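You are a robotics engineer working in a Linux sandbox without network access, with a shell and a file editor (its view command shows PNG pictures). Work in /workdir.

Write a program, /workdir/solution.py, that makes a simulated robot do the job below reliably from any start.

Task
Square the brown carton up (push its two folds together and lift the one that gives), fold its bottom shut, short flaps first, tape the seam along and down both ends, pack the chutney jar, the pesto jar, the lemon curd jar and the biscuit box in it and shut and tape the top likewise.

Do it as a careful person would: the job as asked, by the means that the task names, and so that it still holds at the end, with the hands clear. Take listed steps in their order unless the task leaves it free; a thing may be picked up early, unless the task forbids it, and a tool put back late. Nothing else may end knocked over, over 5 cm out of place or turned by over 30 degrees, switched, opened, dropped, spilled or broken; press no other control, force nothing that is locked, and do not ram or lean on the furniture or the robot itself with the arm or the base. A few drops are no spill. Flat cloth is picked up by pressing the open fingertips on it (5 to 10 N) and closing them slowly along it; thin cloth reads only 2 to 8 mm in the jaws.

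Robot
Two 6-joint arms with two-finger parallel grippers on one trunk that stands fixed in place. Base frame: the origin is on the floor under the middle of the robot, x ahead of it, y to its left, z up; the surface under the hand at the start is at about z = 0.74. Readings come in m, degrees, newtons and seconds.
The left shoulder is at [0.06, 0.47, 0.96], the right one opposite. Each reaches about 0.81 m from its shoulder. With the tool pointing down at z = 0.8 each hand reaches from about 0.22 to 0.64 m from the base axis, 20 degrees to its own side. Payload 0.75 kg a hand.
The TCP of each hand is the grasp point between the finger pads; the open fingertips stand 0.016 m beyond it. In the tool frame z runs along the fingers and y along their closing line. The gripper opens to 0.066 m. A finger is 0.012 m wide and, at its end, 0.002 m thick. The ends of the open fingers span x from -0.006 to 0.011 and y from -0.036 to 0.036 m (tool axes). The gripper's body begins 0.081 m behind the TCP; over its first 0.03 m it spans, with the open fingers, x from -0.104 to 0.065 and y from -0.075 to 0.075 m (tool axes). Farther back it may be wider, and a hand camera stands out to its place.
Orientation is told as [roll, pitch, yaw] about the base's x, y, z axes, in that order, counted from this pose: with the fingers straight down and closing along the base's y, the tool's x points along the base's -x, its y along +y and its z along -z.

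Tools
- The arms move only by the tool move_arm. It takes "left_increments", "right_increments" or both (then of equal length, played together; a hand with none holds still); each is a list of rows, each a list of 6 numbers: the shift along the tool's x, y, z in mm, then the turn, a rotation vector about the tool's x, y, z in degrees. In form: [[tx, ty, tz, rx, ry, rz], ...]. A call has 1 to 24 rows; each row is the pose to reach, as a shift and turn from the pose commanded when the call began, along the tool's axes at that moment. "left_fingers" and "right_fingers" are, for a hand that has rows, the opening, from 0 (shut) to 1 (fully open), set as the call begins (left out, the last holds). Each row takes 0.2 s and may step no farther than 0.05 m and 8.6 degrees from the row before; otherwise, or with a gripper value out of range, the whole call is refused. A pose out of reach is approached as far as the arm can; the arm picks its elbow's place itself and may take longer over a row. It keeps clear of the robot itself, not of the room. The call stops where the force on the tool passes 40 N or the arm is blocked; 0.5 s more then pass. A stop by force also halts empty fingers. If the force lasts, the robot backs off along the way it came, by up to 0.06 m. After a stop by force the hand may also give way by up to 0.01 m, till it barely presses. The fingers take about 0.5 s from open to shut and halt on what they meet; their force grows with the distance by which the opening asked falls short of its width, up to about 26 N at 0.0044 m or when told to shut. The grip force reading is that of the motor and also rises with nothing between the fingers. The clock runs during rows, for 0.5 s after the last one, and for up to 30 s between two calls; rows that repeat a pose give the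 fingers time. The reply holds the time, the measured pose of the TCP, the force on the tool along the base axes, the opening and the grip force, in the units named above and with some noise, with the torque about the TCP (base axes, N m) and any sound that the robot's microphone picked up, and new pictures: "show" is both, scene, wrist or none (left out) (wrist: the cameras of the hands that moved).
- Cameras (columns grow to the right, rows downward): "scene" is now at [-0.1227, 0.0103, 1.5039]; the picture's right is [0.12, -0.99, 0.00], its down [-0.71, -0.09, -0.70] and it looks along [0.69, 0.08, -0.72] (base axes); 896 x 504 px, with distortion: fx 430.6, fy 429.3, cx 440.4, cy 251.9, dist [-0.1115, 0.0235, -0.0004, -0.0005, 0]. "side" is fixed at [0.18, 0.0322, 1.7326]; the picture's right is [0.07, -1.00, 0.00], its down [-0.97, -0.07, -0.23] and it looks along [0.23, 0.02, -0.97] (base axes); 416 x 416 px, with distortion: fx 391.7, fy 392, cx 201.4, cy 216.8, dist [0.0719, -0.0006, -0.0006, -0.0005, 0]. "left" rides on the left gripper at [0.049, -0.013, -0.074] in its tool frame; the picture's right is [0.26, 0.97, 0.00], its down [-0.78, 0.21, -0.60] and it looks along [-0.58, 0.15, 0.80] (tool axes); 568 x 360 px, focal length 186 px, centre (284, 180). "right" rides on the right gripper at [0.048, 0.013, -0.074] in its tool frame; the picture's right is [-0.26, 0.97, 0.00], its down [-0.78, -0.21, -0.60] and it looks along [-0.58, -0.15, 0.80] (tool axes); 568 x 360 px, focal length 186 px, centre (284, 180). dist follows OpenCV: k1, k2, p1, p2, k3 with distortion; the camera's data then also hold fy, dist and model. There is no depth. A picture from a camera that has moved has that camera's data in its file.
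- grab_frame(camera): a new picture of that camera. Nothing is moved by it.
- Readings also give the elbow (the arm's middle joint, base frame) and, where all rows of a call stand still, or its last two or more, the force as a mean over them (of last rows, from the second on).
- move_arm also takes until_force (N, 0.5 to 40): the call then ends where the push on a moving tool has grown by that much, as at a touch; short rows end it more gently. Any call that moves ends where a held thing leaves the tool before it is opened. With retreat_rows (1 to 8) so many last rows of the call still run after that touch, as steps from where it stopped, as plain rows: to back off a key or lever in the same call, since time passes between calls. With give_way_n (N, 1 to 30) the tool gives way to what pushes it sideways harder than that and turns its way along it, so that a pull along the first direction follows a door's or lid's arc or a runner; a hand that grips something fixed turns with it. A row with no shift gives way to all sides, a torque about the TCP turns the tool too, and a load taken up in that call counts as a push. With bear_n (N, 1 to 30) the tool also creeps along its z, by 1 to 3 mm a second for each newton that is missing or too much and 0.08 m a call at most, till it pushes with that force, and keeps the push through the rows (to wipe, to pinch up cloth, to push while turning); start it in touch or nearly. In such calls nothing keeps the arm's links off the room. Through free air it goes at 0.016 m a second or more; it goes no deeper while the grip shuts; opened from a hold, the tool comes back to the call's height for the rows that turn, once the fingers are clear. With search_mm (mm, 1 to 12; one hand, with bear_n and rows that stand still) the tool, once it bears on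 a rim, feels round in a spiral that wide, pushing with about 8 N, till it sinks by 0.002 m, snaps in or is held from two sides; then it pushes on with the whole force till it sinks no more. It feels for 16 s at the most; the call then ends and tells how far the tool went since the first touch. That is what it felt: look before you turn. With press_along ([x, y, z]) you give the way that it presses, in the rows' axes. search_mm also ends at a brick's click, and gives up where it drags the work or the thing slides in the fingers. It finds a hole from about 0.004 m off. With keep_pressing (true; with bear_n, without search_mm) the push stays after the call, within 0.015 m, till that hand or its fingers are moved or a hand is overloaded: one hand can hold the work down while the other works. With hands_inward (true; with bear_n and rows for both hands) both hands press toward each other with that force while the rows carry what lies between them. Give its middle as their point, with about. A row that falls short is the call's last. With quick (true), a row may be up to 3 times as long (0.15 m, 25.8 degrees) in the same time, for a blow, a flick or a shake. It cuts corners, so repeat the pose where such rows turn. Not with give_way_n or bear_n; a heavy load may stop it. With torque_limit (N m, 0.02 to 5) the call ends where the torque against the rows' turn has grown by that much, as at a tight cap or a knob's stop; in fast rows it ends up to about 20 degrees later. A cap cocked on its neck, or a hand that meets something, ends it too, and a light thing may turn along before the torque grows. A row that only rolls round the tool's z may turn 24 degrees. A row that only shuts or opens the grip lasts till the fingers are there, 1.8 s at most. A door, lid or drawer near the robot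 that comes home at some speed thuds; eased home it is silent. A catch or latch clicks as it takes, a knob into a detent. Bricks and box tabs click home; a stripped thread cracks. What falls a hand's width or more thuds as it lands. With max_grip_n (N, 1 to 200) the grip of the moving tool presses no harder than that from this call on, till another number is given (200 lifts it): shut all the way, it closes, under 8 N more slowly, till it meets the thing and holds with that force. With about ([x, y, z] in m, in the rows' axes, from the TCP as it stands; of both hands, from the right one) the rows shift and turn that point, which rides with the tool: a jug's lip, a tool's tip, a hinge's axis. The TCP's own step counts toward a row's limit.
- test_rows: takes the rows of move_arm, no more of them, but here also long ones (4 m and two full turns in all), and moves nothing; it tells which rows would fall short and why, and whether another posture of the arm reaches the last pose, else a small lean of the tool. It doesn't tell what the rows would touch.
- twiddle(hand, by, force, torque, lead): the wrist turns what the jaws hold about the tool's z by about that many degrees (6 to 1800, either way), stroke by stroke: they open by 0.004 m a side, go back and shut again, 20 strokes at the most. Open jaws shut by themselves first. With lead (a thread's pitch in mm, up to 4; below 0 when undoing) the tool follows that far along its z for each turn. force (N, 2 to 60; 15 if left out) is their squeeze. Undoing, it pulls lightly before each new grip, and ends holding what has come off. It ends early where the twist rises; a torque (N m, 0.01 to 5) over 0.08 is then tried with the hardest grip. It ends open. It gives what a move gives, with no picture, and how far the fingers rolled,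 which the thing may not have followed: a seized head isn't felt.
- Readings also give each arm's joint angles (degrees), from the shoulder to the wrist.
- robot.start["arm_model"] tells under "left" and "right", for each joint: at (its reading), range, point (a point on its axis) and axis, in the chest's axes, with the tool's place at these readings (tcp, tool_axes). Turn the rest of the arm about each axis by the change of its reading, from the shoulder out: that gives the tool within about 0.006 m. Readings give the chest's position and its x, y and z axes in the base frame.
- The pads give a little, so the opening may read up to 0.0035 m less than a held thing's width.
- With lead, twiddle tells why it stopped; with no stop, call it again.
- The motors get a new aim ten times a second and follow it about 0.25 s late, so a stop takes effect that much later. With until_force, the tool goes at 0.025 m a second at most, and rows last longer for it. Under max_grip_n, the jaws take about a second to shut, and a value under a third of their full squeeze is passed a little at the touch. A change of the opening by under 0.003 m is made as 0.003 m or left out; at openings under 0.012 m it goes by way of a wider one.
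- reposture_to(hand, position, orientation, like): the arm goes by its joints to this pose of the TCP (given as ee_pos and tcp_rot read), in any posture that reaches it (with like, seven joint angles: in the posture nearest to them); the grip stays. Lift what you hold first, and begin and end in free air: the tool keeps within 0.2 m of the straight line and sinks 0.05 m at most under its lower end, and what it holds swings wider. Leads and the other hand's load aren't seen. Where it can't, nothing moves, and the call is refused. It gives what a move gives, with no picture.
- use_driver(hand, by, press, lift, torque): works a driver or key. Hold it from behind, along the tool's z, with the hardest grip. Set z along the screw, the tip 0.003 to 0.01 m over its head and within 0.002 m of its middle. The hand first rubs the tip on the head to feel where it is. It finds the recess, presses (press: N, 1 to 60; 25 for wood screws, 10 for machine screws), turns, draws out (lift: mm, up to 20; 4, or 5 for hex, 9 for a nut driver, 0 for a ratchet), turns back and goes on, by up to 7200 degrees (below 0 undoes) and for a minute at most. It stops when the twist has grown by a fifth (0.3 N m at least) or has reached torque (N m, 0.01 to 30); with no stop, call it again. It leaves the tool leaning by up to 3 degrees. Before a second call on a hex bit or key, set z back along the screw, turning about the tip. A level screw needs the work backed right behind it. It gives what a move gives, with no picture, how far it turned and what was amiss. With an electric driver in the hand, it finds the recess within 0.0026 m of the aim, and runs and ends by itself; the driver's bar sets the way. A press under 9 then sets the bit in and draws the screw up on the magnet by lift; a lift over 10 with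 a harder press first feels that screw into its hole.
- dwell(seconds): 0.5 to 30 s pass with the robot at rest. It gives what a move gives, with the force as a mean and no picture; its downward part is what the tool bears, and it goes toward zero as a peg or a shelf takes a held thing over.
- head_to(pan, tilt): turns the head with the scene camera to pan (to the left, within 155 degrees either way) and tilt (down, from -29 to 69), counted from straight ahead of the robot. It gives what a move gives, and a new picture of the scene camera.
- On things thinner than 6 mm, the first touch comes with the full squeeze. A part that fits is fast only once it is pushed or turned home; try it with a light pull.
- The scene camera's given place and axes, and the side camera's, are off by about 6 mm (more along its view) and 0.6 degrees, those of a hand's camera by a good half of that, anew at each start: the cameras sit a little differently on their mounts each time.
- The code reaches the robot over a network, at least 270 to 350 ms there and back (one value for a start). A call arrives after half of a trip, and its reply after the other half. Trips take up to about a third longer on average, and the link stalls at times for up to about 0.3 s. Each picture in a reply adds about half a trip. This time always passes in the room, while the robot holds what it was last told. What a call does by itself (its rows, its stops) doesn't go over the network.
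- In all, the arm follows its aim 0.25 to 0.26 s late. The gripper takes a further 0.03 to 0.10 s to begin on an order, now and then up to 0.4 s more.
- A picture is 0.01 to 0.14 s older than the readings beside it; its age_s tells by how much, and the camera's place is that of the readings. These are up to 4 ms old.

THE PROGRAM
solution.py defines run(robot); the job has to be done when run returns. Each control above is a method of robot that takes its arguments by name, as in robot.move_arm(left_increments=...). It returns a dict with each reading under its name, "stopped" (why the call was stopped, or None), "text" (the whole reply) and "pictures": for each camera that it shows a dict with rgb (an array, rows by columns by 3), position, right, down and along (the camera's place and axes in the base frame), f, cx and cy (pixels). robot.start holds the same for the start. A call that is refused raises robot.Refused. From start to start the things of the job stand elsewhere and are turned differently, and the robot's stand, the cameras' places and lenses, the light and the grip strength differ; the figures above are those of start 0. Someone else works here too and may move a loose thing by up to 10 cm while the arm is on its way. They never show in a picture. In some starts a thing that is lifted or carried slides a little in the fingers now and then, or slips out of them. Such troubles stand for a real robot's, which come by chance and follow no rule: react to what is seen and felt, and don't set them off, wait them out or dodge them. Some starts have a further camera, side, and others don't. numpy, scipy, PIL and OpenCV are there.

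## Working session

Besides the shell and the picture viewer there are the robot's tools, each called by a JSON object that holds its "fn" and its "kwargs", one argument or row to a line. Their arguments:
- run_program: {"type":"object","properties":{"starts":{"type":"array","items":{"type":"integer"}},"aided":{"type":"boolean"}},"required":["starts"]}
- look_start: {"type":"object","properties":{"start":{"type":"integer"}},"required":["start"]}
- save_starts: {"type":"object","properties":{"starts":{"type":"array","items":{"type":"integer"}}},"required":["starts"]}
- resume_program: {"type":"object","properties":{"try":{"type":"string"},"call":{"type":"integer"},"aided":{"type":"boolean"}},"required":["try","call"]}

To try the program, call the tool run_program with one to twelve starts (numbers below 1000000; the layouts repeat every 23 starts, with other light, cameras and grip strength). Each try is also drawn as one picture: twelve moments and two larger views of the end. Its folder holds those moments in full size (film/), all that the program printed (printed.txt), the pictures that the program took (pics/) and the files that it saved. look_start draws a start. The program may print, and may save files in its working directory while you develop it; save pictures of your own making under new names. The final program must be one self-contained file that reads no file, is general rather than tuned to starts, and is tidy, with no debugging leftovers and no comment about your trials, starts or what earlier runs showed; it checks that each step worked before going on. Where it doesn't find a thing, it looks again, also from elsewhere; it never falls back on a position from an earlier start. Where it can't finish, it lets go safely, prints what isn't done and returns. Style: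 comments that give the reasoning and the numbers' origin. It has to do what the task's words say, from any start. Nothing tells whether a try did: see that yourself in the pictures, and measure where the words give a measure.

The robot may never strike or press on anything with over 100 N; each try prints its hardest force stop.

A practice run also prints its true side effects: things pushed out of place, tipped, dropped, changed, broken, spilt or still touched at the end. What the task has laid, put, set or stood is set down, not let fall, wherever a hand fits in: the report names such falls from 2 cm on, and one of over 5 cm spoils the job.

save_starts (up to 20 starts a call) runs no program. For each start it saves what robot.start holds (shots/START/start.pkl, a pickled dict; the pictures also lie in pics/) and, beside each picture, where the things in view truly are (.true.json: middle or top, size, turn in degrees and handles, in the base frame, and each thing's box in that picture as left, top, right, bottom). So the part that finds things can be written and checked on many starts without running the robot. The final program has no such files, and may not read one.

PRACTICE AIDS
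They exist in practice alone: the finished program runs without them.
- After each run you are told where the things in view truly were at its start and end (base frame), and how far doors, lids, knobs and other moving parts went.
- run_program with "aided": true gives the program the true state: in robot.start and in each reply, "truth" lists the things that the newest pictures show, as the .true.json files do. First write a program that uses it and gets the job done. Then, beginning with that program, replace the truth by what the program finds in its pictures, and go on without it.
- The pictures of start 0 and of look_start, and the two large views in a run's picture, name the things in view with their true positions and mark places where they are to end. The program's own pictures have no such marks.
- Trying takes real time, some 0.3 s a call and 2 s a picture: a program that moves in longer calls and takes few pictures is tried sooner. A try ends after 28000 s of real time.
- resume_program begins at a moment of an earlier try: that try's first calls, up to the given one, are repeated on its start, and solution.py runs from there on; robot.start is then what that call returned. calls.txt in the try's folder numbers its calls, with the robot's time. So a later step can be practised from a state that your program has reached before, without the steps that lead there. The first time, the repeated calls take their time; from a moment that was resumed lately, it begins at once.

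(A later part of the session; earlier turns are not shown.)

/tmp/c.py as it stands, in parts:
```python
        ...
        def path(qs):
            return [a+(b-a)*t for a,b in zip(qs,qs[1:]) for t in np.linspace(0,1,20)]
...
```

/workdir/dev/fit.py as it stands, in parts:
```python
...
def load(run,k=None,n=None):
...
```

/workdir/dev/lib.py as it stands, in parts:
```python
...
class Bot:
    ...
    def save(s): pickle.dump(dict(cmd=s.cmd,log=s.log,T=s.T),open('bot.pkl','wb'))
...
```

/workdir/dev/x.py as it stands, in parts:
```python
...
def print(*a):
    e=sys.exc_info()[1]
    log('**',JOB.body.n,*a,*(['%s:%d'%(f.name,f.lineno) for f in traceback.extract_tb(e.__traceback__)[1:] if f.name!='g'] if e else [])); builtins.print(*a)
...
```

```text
truly, parts that move: brown carton left wall turns from 90 (shut) to 0 (open) degrees: 2 at the start, 2 to 135 on the way, 87.4 at the end; brown carton left bottom flap turns from 90 (shut) to 0 (open) degrees: 0 at the start, -0.7 to 96.4 on the way, 89.7 at the end; brown carton front bottom flap turns from 90 (shut) to 0 (open) degrees: 0 at the start, -53 to 90.3 on the way, 90 at the end; brown carton back wall turns from 90 (shut) to 0 (open) degrees: 178 at the start, 45 to 178 on the way, 92.6 at the end; brown carton left top flap turns from 90 (shut) to 0 (open) degrees: 0 at the start, -30.8 to 106.7 on the way, 90 at the end; brown carton front top flap turns from 90 (shut) to 0 (open) degrees: 0 at the start, -50 to 90.3 on the way, 90.3 at the end; brown carton back bottom flap turns from 90 (shut) to 0 (open) degrees: 0 at the start, -14.4 to 90.3 on the way, 90 at the end; brown carton back top flap turns from 90 (shut) to 0 (open) degrees: 0 at the start, -53.1 to 90.3 on the way, 90.2 at the end
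The carton is packed, shut and taped.

start 236: the program ran to its end; ended at 1311 s after 706 calls; force stops 0; side effects: none; picture: runs/137_start236/film.png
truly, at the start (base frame, m): chutney jar middle [0.434, 0.15, 0.778], turned -102.0 degrees; brown carton inside top [0.447, -0.081, 0.818], turned -82.0 degrees; pesto jar middle [0.514, 0.145, 0.778], turned -93.0 degrees; lemon curd jar middle [0.594, 0.14, 0.778], turned -84.0 degrees; biscuit box middle [0.673, 0.135, 0.774], turned -94.0 degrees; brown carton left bottom flap middle [0.404, -0.062, 0.748], turned to 0.0 degrees (shut 90.0, open 0.0); brown carton front bottom flap middle [0.403, -0.087, 0.742], turned to 0.0 degrees (shut 90.0, open 0.0); brown carton back bottom flap middle [0.425, -0.236, 0.751], turned to 0.0 degrees (shut 90.0, open 0.0); brown carton left wall middle [0.488, -0.05, 0.748], turned to 2.0 degrees (shut 90.0, open 0.0); brown carton back wall middle [0.513, -0.223, 0.751], turned to 178.0 degrees (shut 90.0, open 0.0); brown carton left top flap middle [0.572, -0.037, 0.748], turned to 0.0 degrees (shut 90.0, open 0.0); brown carton front top flap middle [0.579, -0.061, 0.742], turned to 0.0 degrees (shut 90.0, open 0.0)
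truly, at the end (base frame, m): brown carton middle [0.4, -0.05, 0.792], turned -33.0 degrees; chutney jar middle [0.424, -0.141, 0.782], turned -143.0 degrees; brown carton inside top [0.358, -0.115, 0.748], turned -33.0 degrees; pesto jar middle [0.357, -0.159, 0.781], turned 165.0 degrees; lemon curd jar middle [0.295, -0.118, 0.782], turned 170.0 degrees; biscuit box middle [0.364, -0.081, 0.776], turned -121.0 degrees; brown carton back top flap middle [0.343, -0.151, 0.843], turned to 90.2 degrees (shut 90.0, open 0.0); brown carton right top flap middle [0.414, -0.152, 0.839], turned to 90.0 degrees (shut 90.0, open 0.0); brown carton back wall middle [0.322, -0.183, 0.792], turned to 92.6 degrees (shut 90.0, open 0.0); brown carton left top flap middle [0.308, -0.081, 0.839], turned to 90.0 degrees (shut 90.0, open 0.0); brown carton front top flap middle [0.379, -0.082, 0.843], turned to 90.3 degrees (shut 90.0, open 0.0); brown carton left wall middle [0.275, -0.062, 0.792], turned to 87.4 degrees (shut 90.0, open 0.0); brown carton back bottom flap middle [0.343, -0.151, 0.742], turned to 90.0 degrees (shut 90.0, open 0.0); brown carton left bottom flap middle [0.308, -0.081, 0.745], turned to 89.7 degrees (shut 90.0, open 0.0); brown carton front bottom flap middle [0.379, -0.082, 0.742], turned to 90.0 degrees (shut 90.0, open 0.0)
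truly, parts that move: brown carton left bottom flap turns from 90 (shut) to 0 (open) degrees: 0 at the start, -1.7 to 98.3 on the way, 89.7 at the end; brown carton front bottom flap turns from 90 (shut) to 0 (open) degrees: 0 at the start, -53.6 to 90.3 on the way, 90 at the end; brown carton back bottom flap turns from 90 (shut) to 0 (open) degrees: 0 at the start, -13.9 to 90.3 on the way, 90 at the end; brown carton left wall turns from 90 (shut) to 0 (open) degrees: 2 at the start, 2 to 135 on the way, 87.4 at the end; brown carton back wall turns from 90 (shut) to 0 (open) degrees: 178 at the start, 45 to 178 on the way, 92.6 at the end; brown carton left top flap turns from 90 (shut) to 0 (open) degrees: 0 at the start, -31.4 to 104.9 on the way, 90 at the end; brown carton front top flap turns from 90 (shut) to 0 (open) degrees: 0 at the start, -50.2 to 90.3 on the way, 90.3 at the end; brown carton back top flap turns from 90 (shut) to 0 (open) degrees: 0 at the start, -49.5 to 90.3 on the way, 90.2 at the end
The carton is packed, shut and taped.

start 237: the program ran to its end; ended at 1349 s after 737 calls; force stops 0; side effects: none; picture: runs/137_start237/film.png
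truly, at the start (base frame, m): brown carton middle [0.47, -0.186, 0.742], turned -85.0 degrees; chutney jar middle [0.46, 0.131, 0.778], turned -90.0 degrees; brown carton inside top [0.426, -0.19, 0.818], turned -85.0 degrees; pesto jar middle [0.539, 0.142, 0.778], turned -81.0 degrees; lemon curd jar middle [0.619, 0.154, 0.778], turned -72.0 degrees; biscuit box middle [0.698, 0.165, 0.774], turned -82.0 degrees; brown carton left bottom flap middle [0.384, -0.169, 0.748], turned to 0.0 degrees (shut 90.0, open 0.0); brown carton front bottom flap middle [0.382, -0.194, 0.742], turned to 0.0 degrees (shut 90.0, open 0.0); brown carton left wall middle [0.468, -0.161, 0.748], turned to 2.0 degrees (shut 90.0, open 0.0); brown carton back bottom flap middle [0.394, -0.343, 0.751], turned to 0.0 degrees (shut 90.0, open 0.0); brown carton left top flap middle [0.553, -0.154, 0.748], turned to 0.0 degrees (shut 90.0, open 0.0); brown carton front top flap middle [0.559, -0.179, 0.742], turned to 0.0 degrees (shut 90.0, open 0.0); brown carton back wall middle [0.483, -0.336, 0.751], turned to 178.0 degrees (shut 90.0, open 0.0); brown carton back top flap middle [0.571, -0.328, 0.751], turned to 0.0 degrees (shut 90.0, open 0.0); yellow napkin middle [0.521, 0.449, 0.742], its own corners [[0.7, 0.273, 0.74], [0.701, 0.626, 0.74], [0.34, 0.623, 0.74], [0.34, 0.274, 0.74]], 100% lying open
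truly, at the end (base frame, m): brown carton middle [0.397, -0.049, 0.792], turned -32.0 degrees; chutney jar middle [0.418, -0.137, 0.782], turned -131.0 degrees; brown carton inside top [0.356, -0.114, 0.748], turned -32.0 degrees; pesto jar middle [0.354, -0.155, 0.78], turned 176.0 degrees; lemon curd jar middle [0.293, -0.116, 0.782], turned 178.0 degrees; biscuit box middle [0.36, -0.08, 0.776], turned -120.0 degrees; brown carton back top flap middle [0.341, -0.15, 0.843], turned to 90.2 degrees (shut 90.0, open 0.0); brown carton right top flap middle [0.412, -0.151, 0.839], turned to 89.9 degrees (shut 90.0, open 0.0); brown carton back wall middle [0.321, -0.182, 0.792], turned to 92.5 degrees (shut 90.0, open 0.0); brown carton left top flap middle [0.305, -0.081, 0.839], turned to 89.9 degrees (shut 90.0, open 0.0); brown carton front top flap middle [0.376, -0.081, 0.843], turned to 90.3 degrees (shut 90.0, open 0.0); brown carton left wall middle [0.272, -0.062, 0.792], turned to 87.5 degrees (shut 90.0, open 0.0); brown carton back bottom flap middle [0.341, -0.15, 0.742], turned to 90.0 degrees (shut 90.0, open 0.0); brown carton left bottom flap middle [0.305, -0.081, 0.745], turned to 89.7 degrees (shut 90.0, open 0.0); brown carton front bottom flap middle [0.376, -0.081, 0.742], turned to 90.0 degrees (shut 90.0, open 0.0); yellow napkin middle [0.521, 0.449, 0.742], its own corners [[0.7, 0.273, 0.74], [0.701, 0.626, 0.74], [0.34, 0.623, 0.74], [0.34, 0.274, 0.74]], 100% lying open
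truly, parts that move: brown carton left bottom flap turns from 90 (shut) to 0 (open) degrees: 0 at the start, -2 to 96.3 on the way, 89.7 at the end; brown carton front bottom flap turns from 90 (shut) to 0 (open) degrees: 0 at the start, -55.9 to 90.3 on the way, 90 at the end; brown carton left wall turns from 90 (shut) to 0 (open) degrees: 2 at the start, 2 to 135 on the way, 87.5 at the end; brown carton back bottom flap turns from 90 (shut) to 0 (open) degrees: 0 at the start, -15 to 90.3 on the way, 90 at the end; brown carton left top flap turns from 90 (shut) to 0 (open) degrees: 0 at the start, -31 to 107.2 on the way, 89.9 at the end; brown carton front top flap turns from 90 (shut) to 0 (open) degrees: 0 at the start, -49.5 to 90.3 on the way, 90.3 at the end; brown carton back wall turns from 90 (shut) to 0 (open) degrees: 178 at the start, 45 to 178 on the way, 92.5 at the end; brown carton back top flap turns from 90 (shut) to 0 (open) degrees: 0 at the start, -50.2 to 90.3 on the way, 90.2 at the end
The carton is packed, shut and taped.

start 238: the program ran to its end; ended at 1309 s after 690 calls; force stops 0; side effects: none; picture: runs/137_start238/film.png
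truly, at the start (base frame, m): brown carton middle [0.437, -0.096, 0.742], turned -58.0 degrees; chutney jar middle [0.369, 0.169, 0.778], turned -85.0 degrees; brown carton inside top [0.399, -0.12, 0.818], turned -58.0 degrees; pesto jar middle [0.447, 0.188, 0.778], turned -76.0 degrees; lemon curd jar middle [0.525, 0.206, 0.778], turned -67.0 degrees; biscuit box middle [0.603, 0.224, 0.774], turned -77.0 degrees; brown carton left bottom flap middle [0.351, -0.12, 0.748], turned to 0.0 degrees (shut 90.0, open 0.0); brown carton front bottom flap middle [0.361, -0.143, 0.742], turned to 0.0 degrees (shut 90.0, open 0.0); pantry tray middle [0.494, 0.199, 0.746], turned -77.0 degrees; brown carton left wall middle [0.423, -0.075, 0.748], turned to 2.0 degrees (shut 90.0, open 0.0); brown carton back bottom flap middle [0.44, -0.271, 0.751], turned to 0.0 degrees (shut 90.0, open 0.0); brown carton left top flap middle [0.496, -0.03, 0.748], turned to 0.0 degrees (shut 90.0, open 0.0); brown carton back wall middle [0.516, -0.224, 0.751], turned to 178.0 degrees (shut 90.0, open 0.0); brown carton front top flap middle [0.512, -0.05, 0.742], turned to 0.0 degrees (shut 90.0, open 0.0); brown carton back top flap middle [0.591, -0.177, 0.751], turned to 0.0 degrees (shut 90.0, open 0.0); yellow napkin middle [0.471, 0.499, 0.742], its own corners [[0.65, 0.323, 0.74], [0.651, 0.676, 0.74], [0.29, 0.673, 0.74], [0.29, 0.324, 0.74]], 100% lying open
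truly, at the end (base frame, m): brown carton middle [0.374, -0.052, 0.792], turned -32.0 degrees; chutney jar middle [0.395, -0.14, 0.782], turned -121.0 degrees; brown carton inside top [0.333, -0.117, 0.748], turned -32.0 degrees; pesto jar middle [0.329, -0.162, 0.78], turned -176.0 degrees; lemon curd jar middle [0.269, -0.118, 0.782], turned -174.0 degrees; biscuit box middle [0.335, -0.081, 0.777], turned -120.0 degrees; brown carton back top flap middle [0.318, -0.153, 0.843], turned to 90.2 degrees (shut 90.0, open 0.0); brown carton right top flap middle [0.389, -0.154, 0.839], turned to 90.0 degrees (shut 90.0, open 0.0); brown carton back wall middle [0.298, -0.185, 0.792], turned to 92.5 degrees (shut 90.0, open 0.0); brown carton left top flap middle [0.283, -0.083, 0.839], turned to 90.0 degrees (shut 90.0, open 0.0); brown carton front top flap middle [0.354, -0.084, 0.843], turned to 90.3 degrees (shut 90.0, open 0.0); brown carton right wall middle [0.422, -0.173, 0.792], turned to 87.5 degrees (shut 90.0, open 0.0); brown carton left wall middle [0.25, -0.065, 0.792], turned to 87.5 degrees (shut 90.0, open 0.0); brown carton back bottom flap middle [0.318, -0.153, 0.742], turned to 90.0 degrees (shut 90.0, open 0.0); brown carton left bottom flap middle [0.283, -0.083, 0.745], turned to 89.7 degrees (shut 90.0, open 0.0); brown carton front bottom flap middle [0.354, -0.084, 0.742], turned to 90.0 degrees (shut 90.0, open 0.0)
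truly, parts that move: brown carton left bottom flap turns from 90 (shut) to 0 (open) degrees: 0 at the start, -1.6 to 98.5 on the way, 89.7 at the end; brown carton front bottom flap turns from 90 (shut) to 0 (open) degrees: 0 at the start, -54.9 to 90.3 on the way, 90 at the end; brown carton left wall turns from 90 (shut) to 0 (open) degrees: 2 at the start, 2 to 135 on the way, 87.5 at the end; brown carton back bottom flap turns from 90 (shut) to 0 (open) degrees: 0 at the start, -14.4 to 90.3 on the way, 90 at the end; brown carton left top flap turns from 90 (shut) to 0 (open) degrees: 0 at the start, -28 to 104.5 on the way, 90 at the end; brown carton back wall turns from 90 (shut) to 0 (open) degrees: 178 at the start, 45 to 178 on the way, 92.5 at the end; brown carton front top flap turns from 90 (shut) to 0 (open) degrees: 0 at the start, -53.4 to 90.3 on the way, 90.3 at the end; brown carton back top flap turns from 90 (shut) to 0 (open) degrees: 0 at the start, -53.8 to 90.3 on the way, 90.2 at the end
The carton is packed, shut and taped.

start 239: the program ran to its end; ended at 1391 s after 743 calls; force stops 0; side effects: none; picture: runs/137_start239/film.png
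truly, at the start (base frame, m): chutney jar middle [0.39, 0.107, 0.778], turned -92.0 degrees; brown carton inside top [0.484, -0.125, 0.818], turned -117.0 degrees; pesto jar middle [0.469, 0.115, 0.778], turned -83.0 degrees; lemon curd jar middle [0.549, 0.124, 0.778], turned -74.0 degrees; biscuit box middle [0.628, 0.132, 0.774], turned -84.0 degrees; brown carton back bottom flap middle [0.376, -0.238, 0.751], turned to 0.0 degrees (shut 90.0, open 0.0); brown carton front bottom flap middle [0.444, -0.105, 0.742], turned to 0.0 degrees (shut 90.0, open 0.0); brown carton left bottom flap middle [0.459, -0.084, 0.748], turned to 0.0 degrees (shut 90.0, open 0.0); brown carton back wall middle [0.454, -0.279, 0.751], turned to 178.0 degrees (shut 90.0, open 0.0); brown carton left wall middle [0.535, -0.123, 0.748], turned to 2.0 degrees (shut 90.0, open 0.0); yellow napkin middle [0.521, 0.449, 0.742], its own corners [[0.7, 0.273, 0.74], [0.7, 0.627, 0.74], [0.34, 0.623, 0.74], [0.34, 0.274, 0.74]], 100% lying open; brown carton back top flap middle [0.533, -0.319, 0.751], turned to 0.0 degrees (shut 90.0, open 0.0)
truly, at the end (base frame, m): brown carton middle [0.399, -0.051, 0.792], turned -33.0 degrees; chutney jar middle [0.422, -0.14, 0.782], turned -98.0 degrees; brown carton inside top [0.357, -0.116, 0.748], turned -33.0 degrees; pesto jar middle [0.356, -0.158, 0.781], turned -178.0 degrees; lemon curd jar middle [0.295, -0.118, 0.782], turned -173.0 degrees; biscuit box middle [0.361, -0.083, 0.776], turned -121.0 degrees; brown carton back top flap middle [0.341, -0.152, 0.843], turned to 90.2 degrees (shut 90.0, open 0.0); brown carton right top flap middle [0.412, -0.153, 0.839], turned to 90.0 degrees (shut 90.0, open 0.0); brown carton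 back wall middle [0.321, -0.184, 0.792], turned to 92.6 degrees (shut 90.0, open 0.0); brown carton left top flap middle [0.307, -0.082, 0.839], turned to 90.0 degrees (shut 90.0, open 0.0); brown carton front top flap middle [0.378, -0.083, 0.843], turned to 90.3 degrees (shut 90.0, open 0.0); brown carton left wall middle [0.274, -0.062, 0.792], turned to 87.4 degrees (shut 90.0, open 0.0); brown carton back bottom flap middle [0.341, -0.152, 0.742], turned to 90.0 degrees (shut 90.0, open 0.0); brown carton left bottom flap middle [0.307, -0.082, 0.745], turned to 89.7 degrees (shut 90.0, open 0.0); brown carton front bottom flap middle [0.378, -0.083, 0.742], turned to 90.0 degrees (shut 90.0, open 0.0); pantry tray middle [0.517, 0.12, 0.746], turned -84.0 degrees
truly, parts that move: brown carton back bottom flap turns from 90 (shut) to 0 (open) degrees: 0 at the start, -14.7 to 90.3 on the way, 90 at the end; brown carton front bottom flap turns from 90 (shut) to 0 (open) degrees: 0 at the start, -52.3 to 90.3 on the way, 90 at the end; brown carton left bottom flap turns from 90 (shut) to 0 (open) degrees: 0 at the start, -0.9 to 97.3 on the way, 89.7 at the end; brown carton back wall turns from 90 (shut) to 0 (open) degrees: 178 at the start, 45 to 178 on the way, 92.6 at the end; brown carton left wall turns from 90 (shut) to 0 (open) degrees: 2 at the start, 2 to 135 on the way, 87.4 at the end; brown carton back top flap turns from 90 (shut) to 0 (open) degrees: 0 at the start, -50.4 to 90.3 on the way, 90.2 at the end; brown carton front top flap turns from 90 (shut) to 0 (open) degrees: 0 at the start, -49.1 to 90.3 on the way, 90.3 at the end; brown carton left top flap turns from 90 (shut) to 0 (open) degrees: 0 at the start, -30.7 to 107 on the way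, 90 at the end
The carton is packed, shut and taped.

start 240: the program ran to its end; ended at 1338 s after 714 calls; force stops 0; side effects: none; picture: runs/137_start240/film.png
truly, at the start (base frame, m): brown carton middle [0.502, -0.125, 0.742], turned -86.0 degrees; chutney jar middle [0.419, 0.081, 0.778], turned -93.0 degrees; brown carton inside top [0.458, -0.129, 0.818], turned -86.0 degrees; pesto jar middle [0.498, 0.088, 0.778], turned -84.0 degrees; lemon curd jar middle [0.578, 0.096, 0.778], turned -75.0 degrees; biscuit box middle [0.658, 0.103, 0.774], turned -85.0 degrees; brown carton left bottom flap middle [0.416, -0.106, 0.748], turned to 0.0 degrees (shut 90.0, open 0.0); brown carton front bottom flap middle [0.414, -0.132, 0.742], turned to 0.0 degrees (shut 90.0, open 0.0); brown carton left wall middle [0.5, -0.1, 0.748], turned to 2.0 degrees (shut 90.0, open 0.0); brown carton back bottom flap middle [0.425, -0.281, 0.751], turned to 0.0 degrees (shut 90.0, open 0.0); brown carton back wall middle [0.513, -0.275, 0.751], turned to 178.0 degrees (shut 90.0, open 0.0); brown carton left top flap middle [0.585, -0.094, 0.748], turned to 0.0 degrees (shut 90.0, open 0.0); brown carton front top flap middle [0.591, -0.119, 0.742], turned to 0.0 degrees (shut 90.0, open 0.0); brown carton back top flap middle [0.602, -0.268, 0.751], turned to 0.0 degrees (shut 90.0, open 0.0); pantry tray middle [0.546, 0.093, 0.746], turned -85.0 degrees
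truly, at the end (base frame, m): brown carton middle [0.397, -0.051, 0.792], turned -32.0 degrees; chutney jar middle [0.417, -0.139, 0.782], turned -95.0 degrees; brown carton inside top [0.356, -0.116, 0.748], turned -32.0 degrees; pesto jar middle [0.357, -0.16, 0.781], turned -176.0 degrees; lemon curd jar middle [0.29, -0.122, 0.782], turned -173.0 degrees; biscuit box middle [0.355, -0.084, 0.777], turned -121.0 degrees; brown carton back top flap middle [0.34, -0.152, 0.843], turned to 90.2 degrees (shut 90.0, open 0.0); brown carton right top flap middle [0.411, -0.153, 0.839], turned to 90.0 degrees (shut 90.0, open 0.0); brown carton back wall middle [0.32, -0.184, 0.792], turned to 92.5 degrees (shut 90.0, open 0.0); brown carton left top flap middle [0.305, -0.083, 0.839], turned to 90.0 degrees (shut 90.0, open 0.0); brown carton front top flap middle [0.376, -0.084, 0.843], turned to 90.3 degrees (shut 90.0, open 0.0); brown carton right wall middle [0.444, -0.172, 0.792], turned to 87.5 degrees (shut 90.0, open 0.0); brown carton left wall middle [0.272, -0.064, 0.792], turned to 87.5 degrees (shut 90.0, open 0.0); brown carton back bottom flap middle [0.34, -0.152, 0.742], turned to 90.0 degrees (shut 90.0, open 0.0); brown carton left bottom flap middle [0.305, -0.083, 0.745], turned to 89.7 degrees (shut 90.0, open 0.0); brown carton front bottom flap middle [0.376, -0.084, 0.742], turned to 90.0 degrees (shut 90.0, open 0.0)
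truly, parts that move: brown carton left bottom flap turns from 90 (shut) to 0 (open) degrees: 0 at the start, -0.3 to 96.5 on the way, 89.7 at the end; brown carton front bottom flap turns from 90 (shut) to 0 (open) degrees: 0 at the start, -55.6 to 90.3 on the way, 90 at the end; brown carton left wall turns from 90 (shut) to 0 (open) degrees: 2 at the start, 2 to 135 on the way, 87.5 at the end; brown carton back bottom flap turns from 90 (shut) to 0 (open) degrees: 0 at the start, -14.7 to 90.3 on the way, 90 at the end; brown carton back wall turns from 90 (shut) to 0 (open) degrees: 178 at the start, 45 to 178 on the way, 92.5 at the end; brown carton left top flap turns from 90 (shut) to 0 (open) degrees: 0 at the start, -31.1 to 107.3 on the way, 90 at the end; brown carton front top flap turns from 90 (shut) to 0 (open) degrees: 0 at the start, -45.6 to 90.3 on the way, 90.3 at the end; brown carton back top flap turns from 90 (shut) to 0 (open) degrees: 0 at the start, -46 to 90.3 on the way, 90.2 at the end
The carton is packed, shut and taped.

start 241: the program ran to its end; ended at 1275 s after 696 calls; force stops 0; side effects: none; picture: runs/137_start241/film.png
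truly, at the start (base frame, m): brown carton middle [0.383, -0.242, 0.742], turned -79.0 degrees; chutney jar middle [0.519, 0.029, 0.778], turned 49.0 degrees; brown carton inside top [0.339, -0.25, 0.818], turned -79.0 degrees; pesto jar middle [0.452, 0.073, 0.778], turned 58.0 degrees; lemon curd jar middle [0.385, 0.117, 0.778], turned 67.0 degrees; biscuit box middle [0.319, 0.161, 0.774], turned 57.0 degrees; pantry tray middle [0.412, 0.1, 0.746], turned 57.0 degrees; brown carton left bottom flap middle [0.295, -0.233, 0.748], turned to 0.0 degrees (shut 90.0, open 0.0); brown carton left wall middle [0.378, -0.217, 0.748], turned to 2.0 degrees (shut 90.0, open 0.0); brown carton front bottom flap middle [0.296, -0.258, 0.742], turned to 0.0 degrees (shut 90.0, open 0.0); brown carton left top flap middle [0.462, -0.202, 0.748], turned to 0.0 degrees (shut 90.0, open 0.0); brown carton back bottom flap middle [0.323, -0.406, 0.751], turned to 0.0 degrees (shut 90.0, open 0.0); brown carton back wall middle [0.41, -0.389, 0.751], turned to 178.0 degrees (shut 90.0, open 0.0); brown carton front top flap middle [0.47, -0.226, 0.742], turned to 0.0 degrees (shut 90.0, open 0.0); brown carton back top flap middle [0.498, -0.373, 0.751], turned to 0.0 degrees (shut 90.0, open 0.0)
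truly, at the end (base frame, m): brown carton middle [0.374, -0.054, 0.792], turned -33.0 degrees; chutney jar middle [0.272, -0.117, 0.782], turned 8.0 degrees; brown carton inside top [0.332, -0.118, 0.748], turned -33.0 degrees; lemon curd jar middle [0.398, -0.14, 0.782], turned 65.0 degrees; biscuit box middle [0.338, -0.085, 0.776], turned 60.0 degrees; brown carton back top flap middle [0.317, -0.154, 0.843], turned to 90.2 degrees (shut 90.0, open 0.0); brown carton right top flap middle [0.388, -0.156, 0.839], turned to 90.0 degrees (shut 90.0, open 0.0); brown carton back wall middle [0.296, -0.186, 0.792], turned to 92.5 degrees (shut 90.0, open 0.0); brown carton left top flap middle [0.282, -0.084, 0.839], turned to 90.0 degrees (shut 90.0, open 0.0); brown carton front top flap middle [0.353, -0.086, 0.843], turned to 90.3 degrees (shut 90.0, open 0.0); brown carton left wall middle [0.249, -0.065, 0.792], turned to 87.5 degrees (shut 90.0, open 0.0); brown carton back bottom flap middle [0.317, -0.154, 0.742], turned to 90.0 degrees (shut 90.0, open 0.0); brown carton left bottom flap middle [0.282, -0.084, 0.745], turned to 89.7 degrees (shut 90.0, open 0.0); brown carton front bottom flap middle [0.353, -0.086, 0.742], turned to 90.0 degrees (shut 90.0, open 0.0); pantry tray middle [0.412, 0.1, 0.746], turned 56.0 degrees; yellow napkin middle [0.421, 0.449, 0.742], its own corners [[0.6, 0.273, 0.74], [0.601, 0.626, 0.74], [0.24, 0.623, 0.74], [0.24, 0.274, 0.74]], 100% lying open
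truly, parts that move: brown carton left bottom flap turns from 90 (shut) to 0 (open) degrees: 0 at the start, -1.5 to 98.6 on the way, 89.7 at the end; brown carton left wall turns from 90 (shut) to 0 (open) degrees: 2 at the start, 2 to 135 on the way, 87.5 at the end; brown carton front bottom flap turns from 90 (shut) to 0 (open) degrees: 0 at the start, -55.4 to 90.3 on the way, 90 at the end; brown carton left top flap turns from 90 (shut) to 0 (open) degrees: 0 at the start, -30.2 to 104.9 on the way, 90 at the end; brown carton back bottom flap turns from 90 (shut) to 0 (open) degrees: 0 at the start, -14.8 to 90.3 on the way, 90 at the end; brown carton back wall turns from 90 (shut) to 0 (open) degrees: 178 at the start, 45 to 178 on the way, 92.5 at the end; brown carton front top flap turns from 90 (shut) to 0 (open) degrees: 0 at the start, -44.1 to 90.3 on the way, 90.3 at the end; brown carton back top flap turns from 90 (shut) to 0 (open) degrees: 0 at the start, -44.8 to 90.3 on the way, 90.2 at the end
The carton is packed, shut and taped.
```

```bash
cd /workdir && cp solution.py old/solution_137.py; cat > dev/tapes.py <<'E'
"""tapes.py RUN... -> v/m.png: the last check's scene and hand picture for bottom and top"""
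import sys,glob,os,json
from PIL import Image,ImageDraw
rows=[]
for run in sys.argv[1:]:
    d='/workdir/runs/'+run
    fs=sorted(glob.glob(d+'/pics/*.png'),key=lambda f:int(os.path.basename(f).split('_')[0]))
    ch=[]
    for i,f in enumerate(fs):
        if f.endswith('right.png') and i>25 and fs[i-1].endswith('scene.png') and fs[i-2].endswith('scene.png'):
            p=json.load(open(f[:-4]+'.json'))['position']
            if p[1]>-.36 and p[0]>.42: ch.append((p[2],fs[i-1],f))
    bottom=[c for c in ch if c[0]>1.0]; top=[c for c in ch if c[0]<=1.0]
    print(run,len(bottom),len(top),[round(c[0],2) for c in ch])
    row=Image.new('RGB',(1200,230))
    for k,cs in enumerate((bottom,top)):
        if not cs: continue
        _,s,h=cs[-1]
        row.paste(Image.open(s).convert('RGB').crop((350,170,590,354) if k==0 else (360,200,600,384)).resize((300,230),Image.LANCZOS),(k*600,0))
        row.paste(Image.open(h).convert('RGB').crop((130,0,430,230)),(k*600+300,0))
    ImageDraw.Draw(row).text((3,3),run,fill=(0,0,255)); rows.append(row)
W=Image.new('RGB',(1200,230*len(rows)))
for i,r in enumerate(rows): W.paste(r,(0,230*i))
W.save('/workdir/v/m.png')
E
python3 dev/tapes.py 137_start23{0,1,2,3,4,5}
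```

```text
137_start230 1 3 [1.06, 0.99, 0.99, 0.99]
137_start231 1 1 [1.06, 0.99]
137_start232 1 1 [1.06, 0.99]
137_start233 1 1 [1.07, 0.99]
137_start234 1 1 [1.07, 0.99]
137_start235 1 1 [1.07, 0.99]
```

View /workdir/v/m.png

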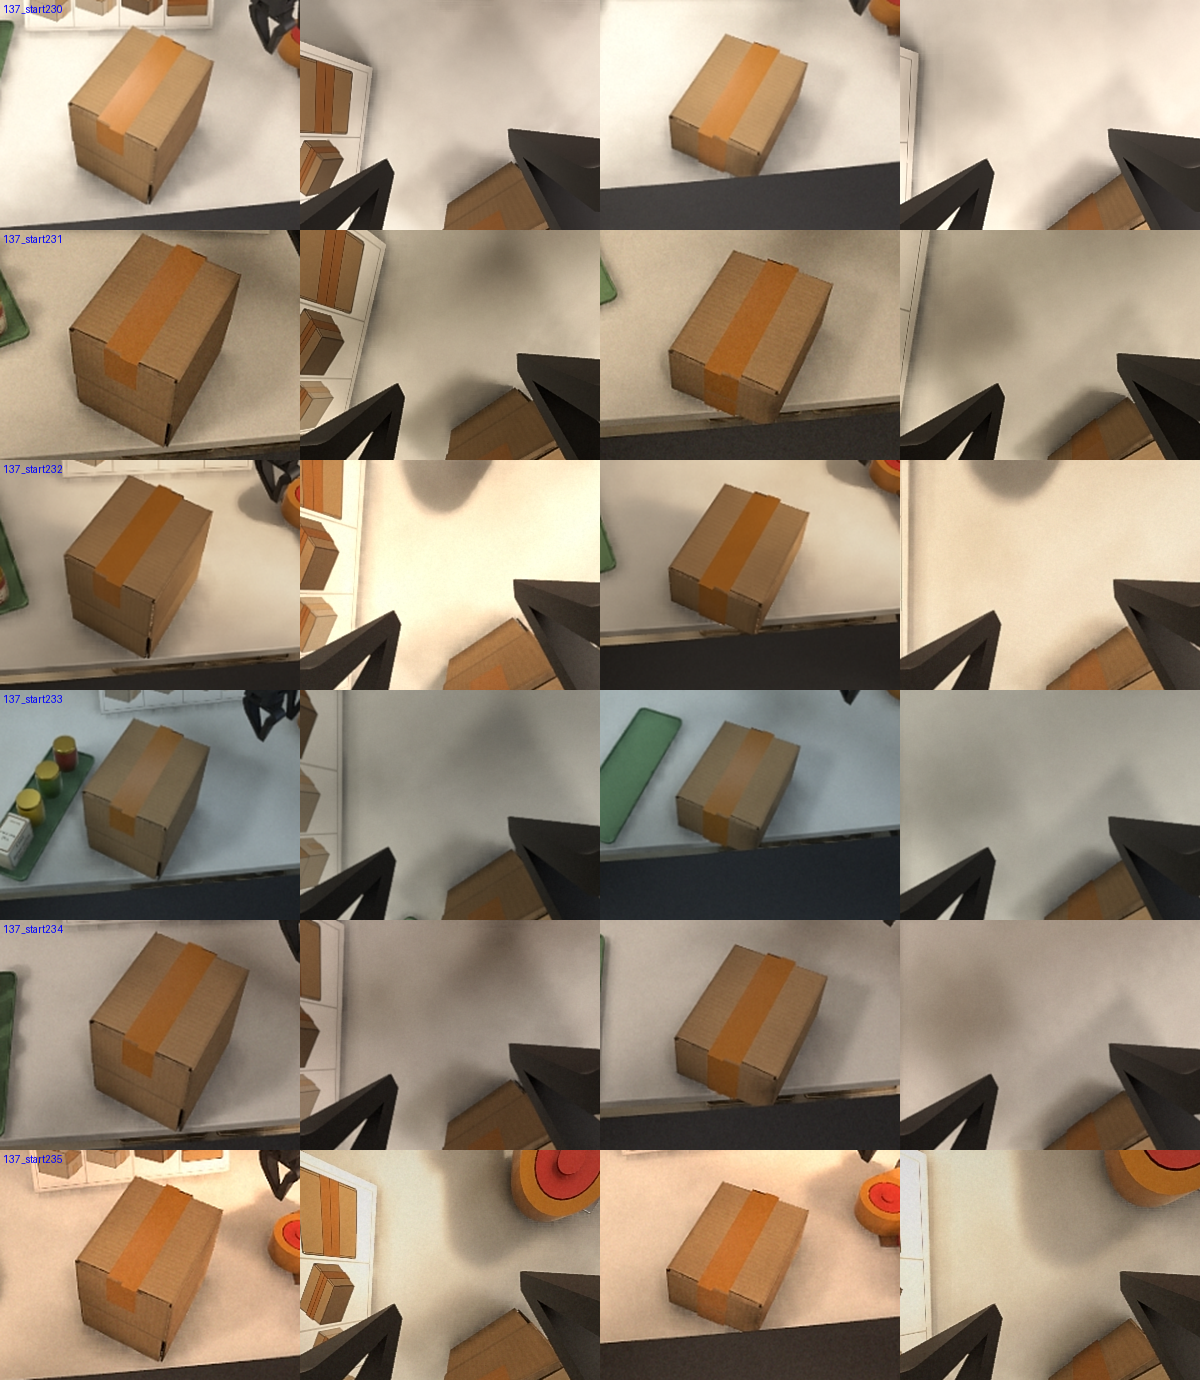

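```bash
cd /workdir && sed -i 's/crop((130,0,430,230))/crop((215,150,489,360)).resize((300,230),Image.LANCZOS).point(lambda v:min(255,int(255*(v\/255)**.7)))/' dev/tapes.py && python3 dev/tapes.py 137_start23{0,1,2,3,4,5} && cp v/m.png v/m1.png && python3 dev/tapes.py 137_start2{36,37,38,39,40,41}
```

```text
137_start230 1 3 [1.06, 0.99, 0.99, 0.99]
137_start231 1 1 [1.06, 0.99]
137_start232 1 1 [1.06, 0.99]
137_start233 1 1 [1.07, 0.99]
137_start234 1 1 [1.07, 0.99]
137_start235 1 1 [1.07, 0.99]
137_start236 1 1 [1.06, 0.99]
137_start237 1 1 [1.07, 0.99]
137_start238 1 1 [1.07, 0.99]
137_start239 1 1 [1.07, 0.99]
137_start240 1 1 [1.06, 0.99]
137_start241 1 1 [1.06, 0.99]
```

View /workdir/v/m1.png

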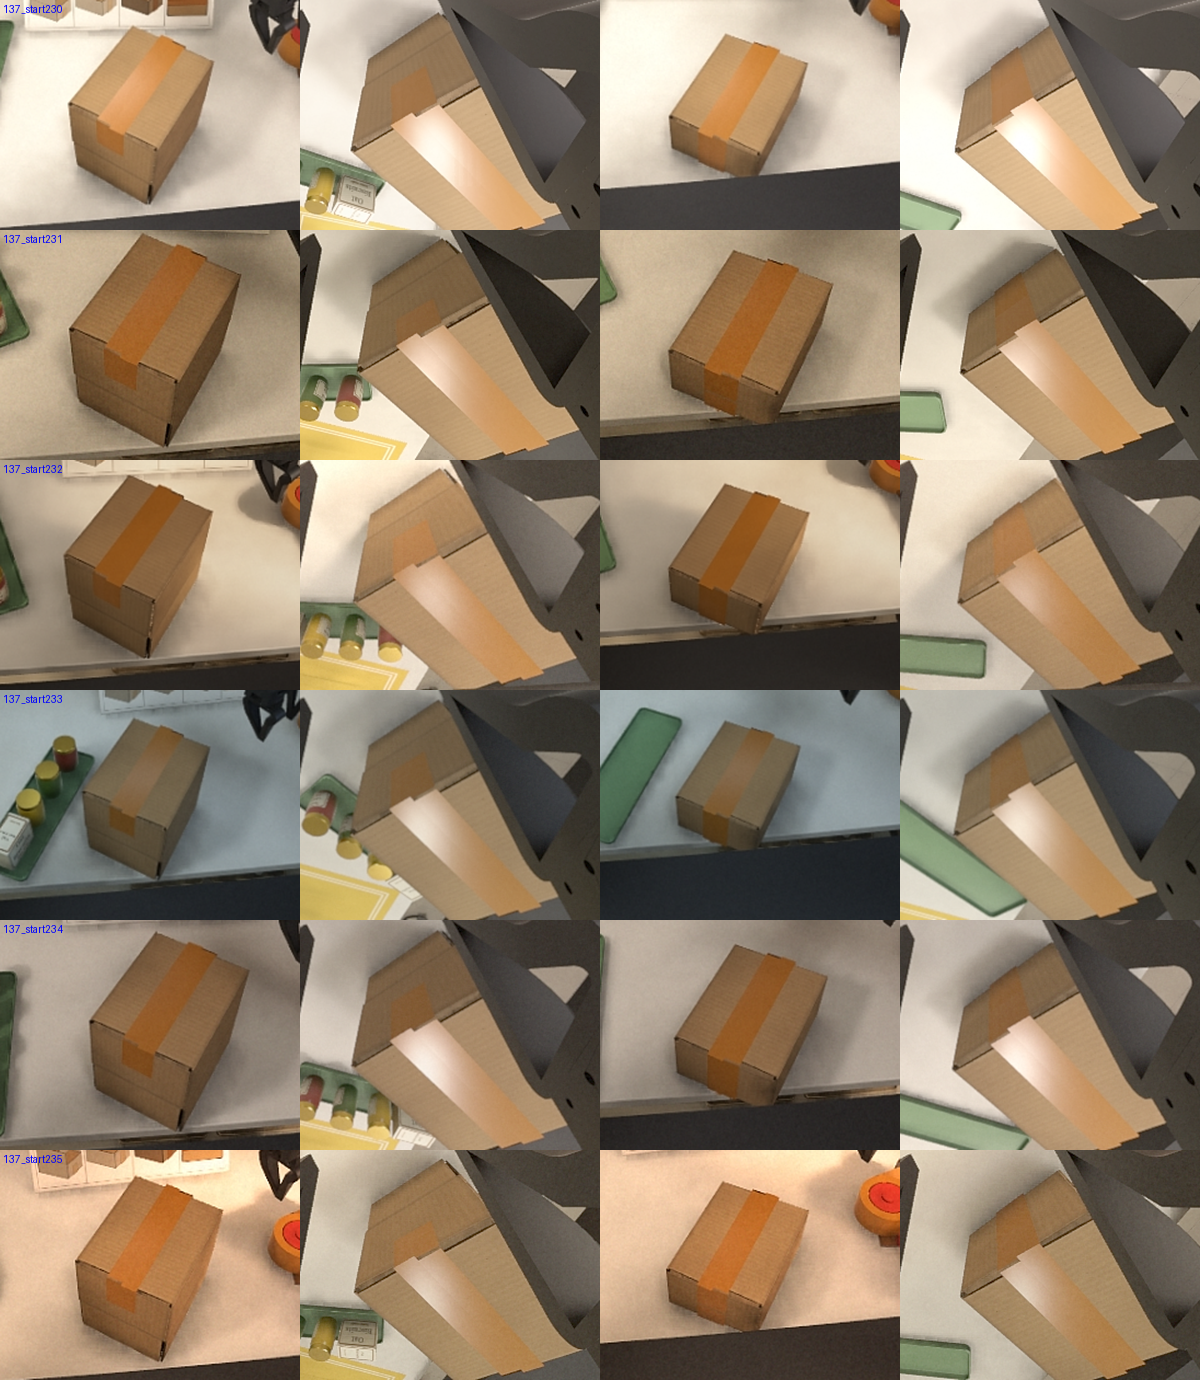

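View /workdir/v/m.png

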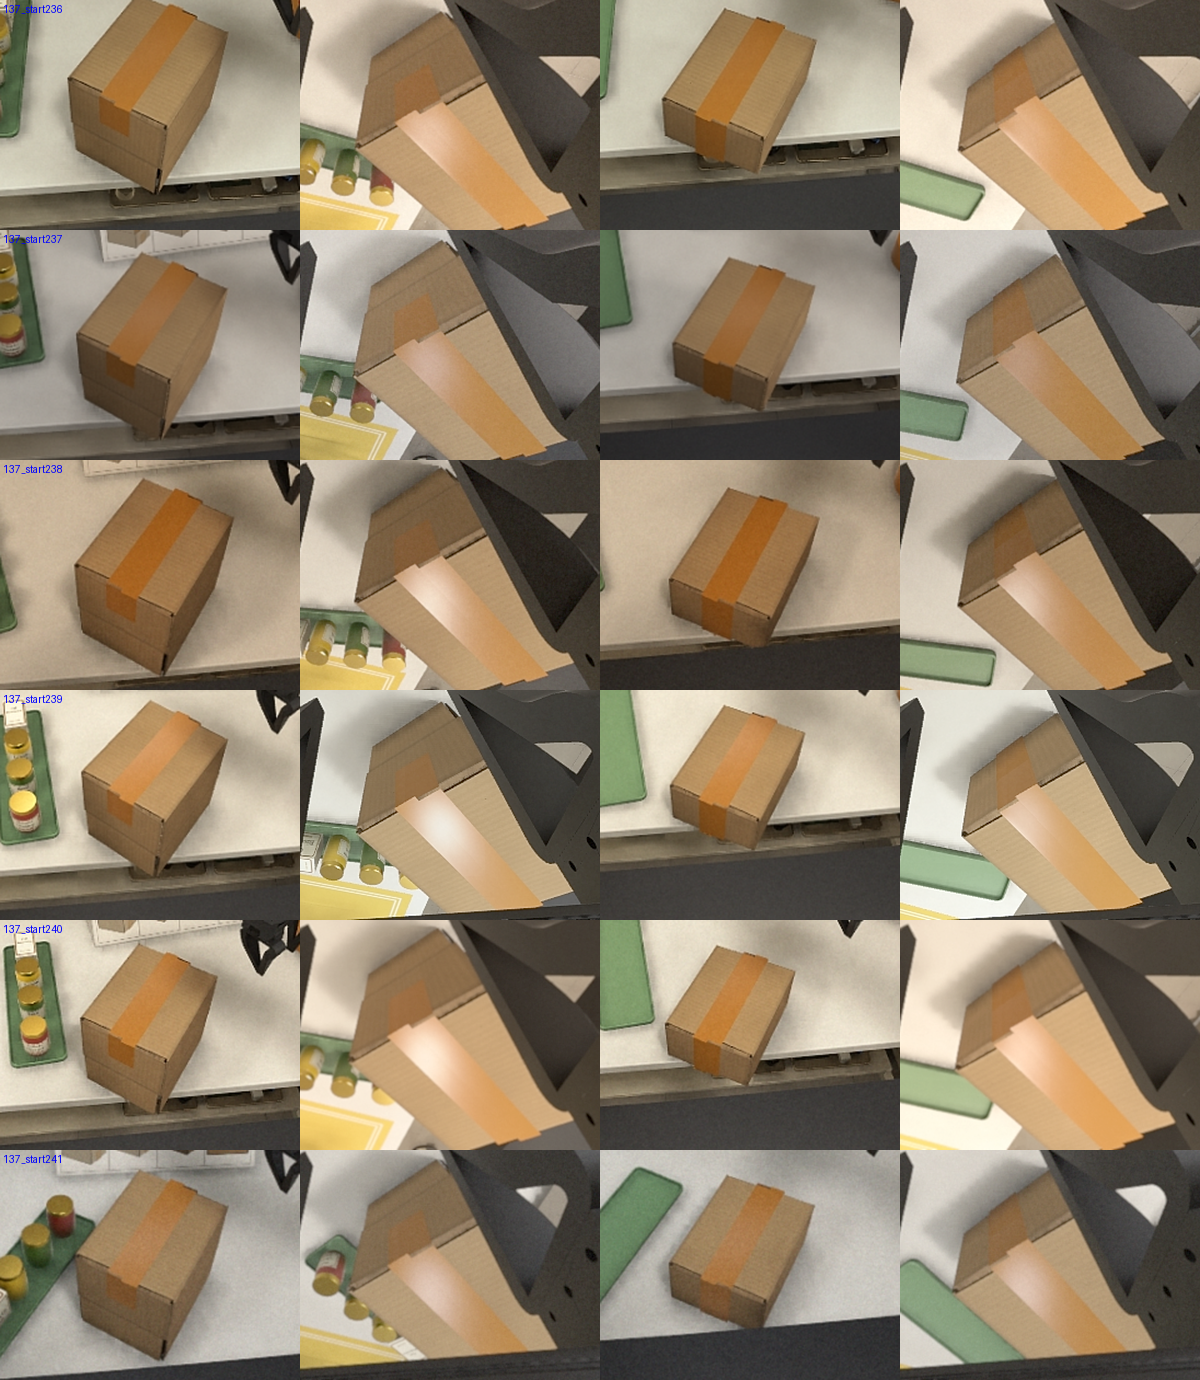

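```bash
cd /workdir && cat > dev/packed.py <<'E'
"""packed.py RUN... -> v/m.png: the first scene picture after the last left-hand picture (the packed, open carton)"""
import sys,glob,os
from PIL import Image,ImageDraw
ims=[]
for run in sys.argv[1:]:
    fs=sorted(glob.glob('/workdir/runs/'+run+'/pics/*.png'),key=lambda f:int(os.path.basename(f).split('_')[0]))
    i=max(i for i,f in enumerate(fs) if f.endswith('left.png') and not fs[min(i+1,len(fs)-1)].endswith('right.png'))
    im=Image.open(fs[min(i+2,len(fs)-1)]).convert('RGB').crop((290,170,590,420)); ImageDraw.Draw(im).text((3,3),run,fill=(0,0,255)); ims.append(im)
W=Image.new('RGB',(1200,250*((len(ims)+3)//4)))
for k,i in enumerate(ims): W.paste(i,(k%4*300,k//4*250))
W.save('/workdir/v/m.png')
E
python3 dev/packed.py 137_start2{30,31,32,33,34,35,36,37,38,39,40,41}; grep -n -i "left the tool\|thud" runs/137_start234/calls.txt | head -3 | cut -c1-200; head -3 runs/137_start234/calls.txt | cut -c1-200
```

```text
1 2.0 s reposture_to
2 4.3 s reposture_to
3 5.8 s head_to
```

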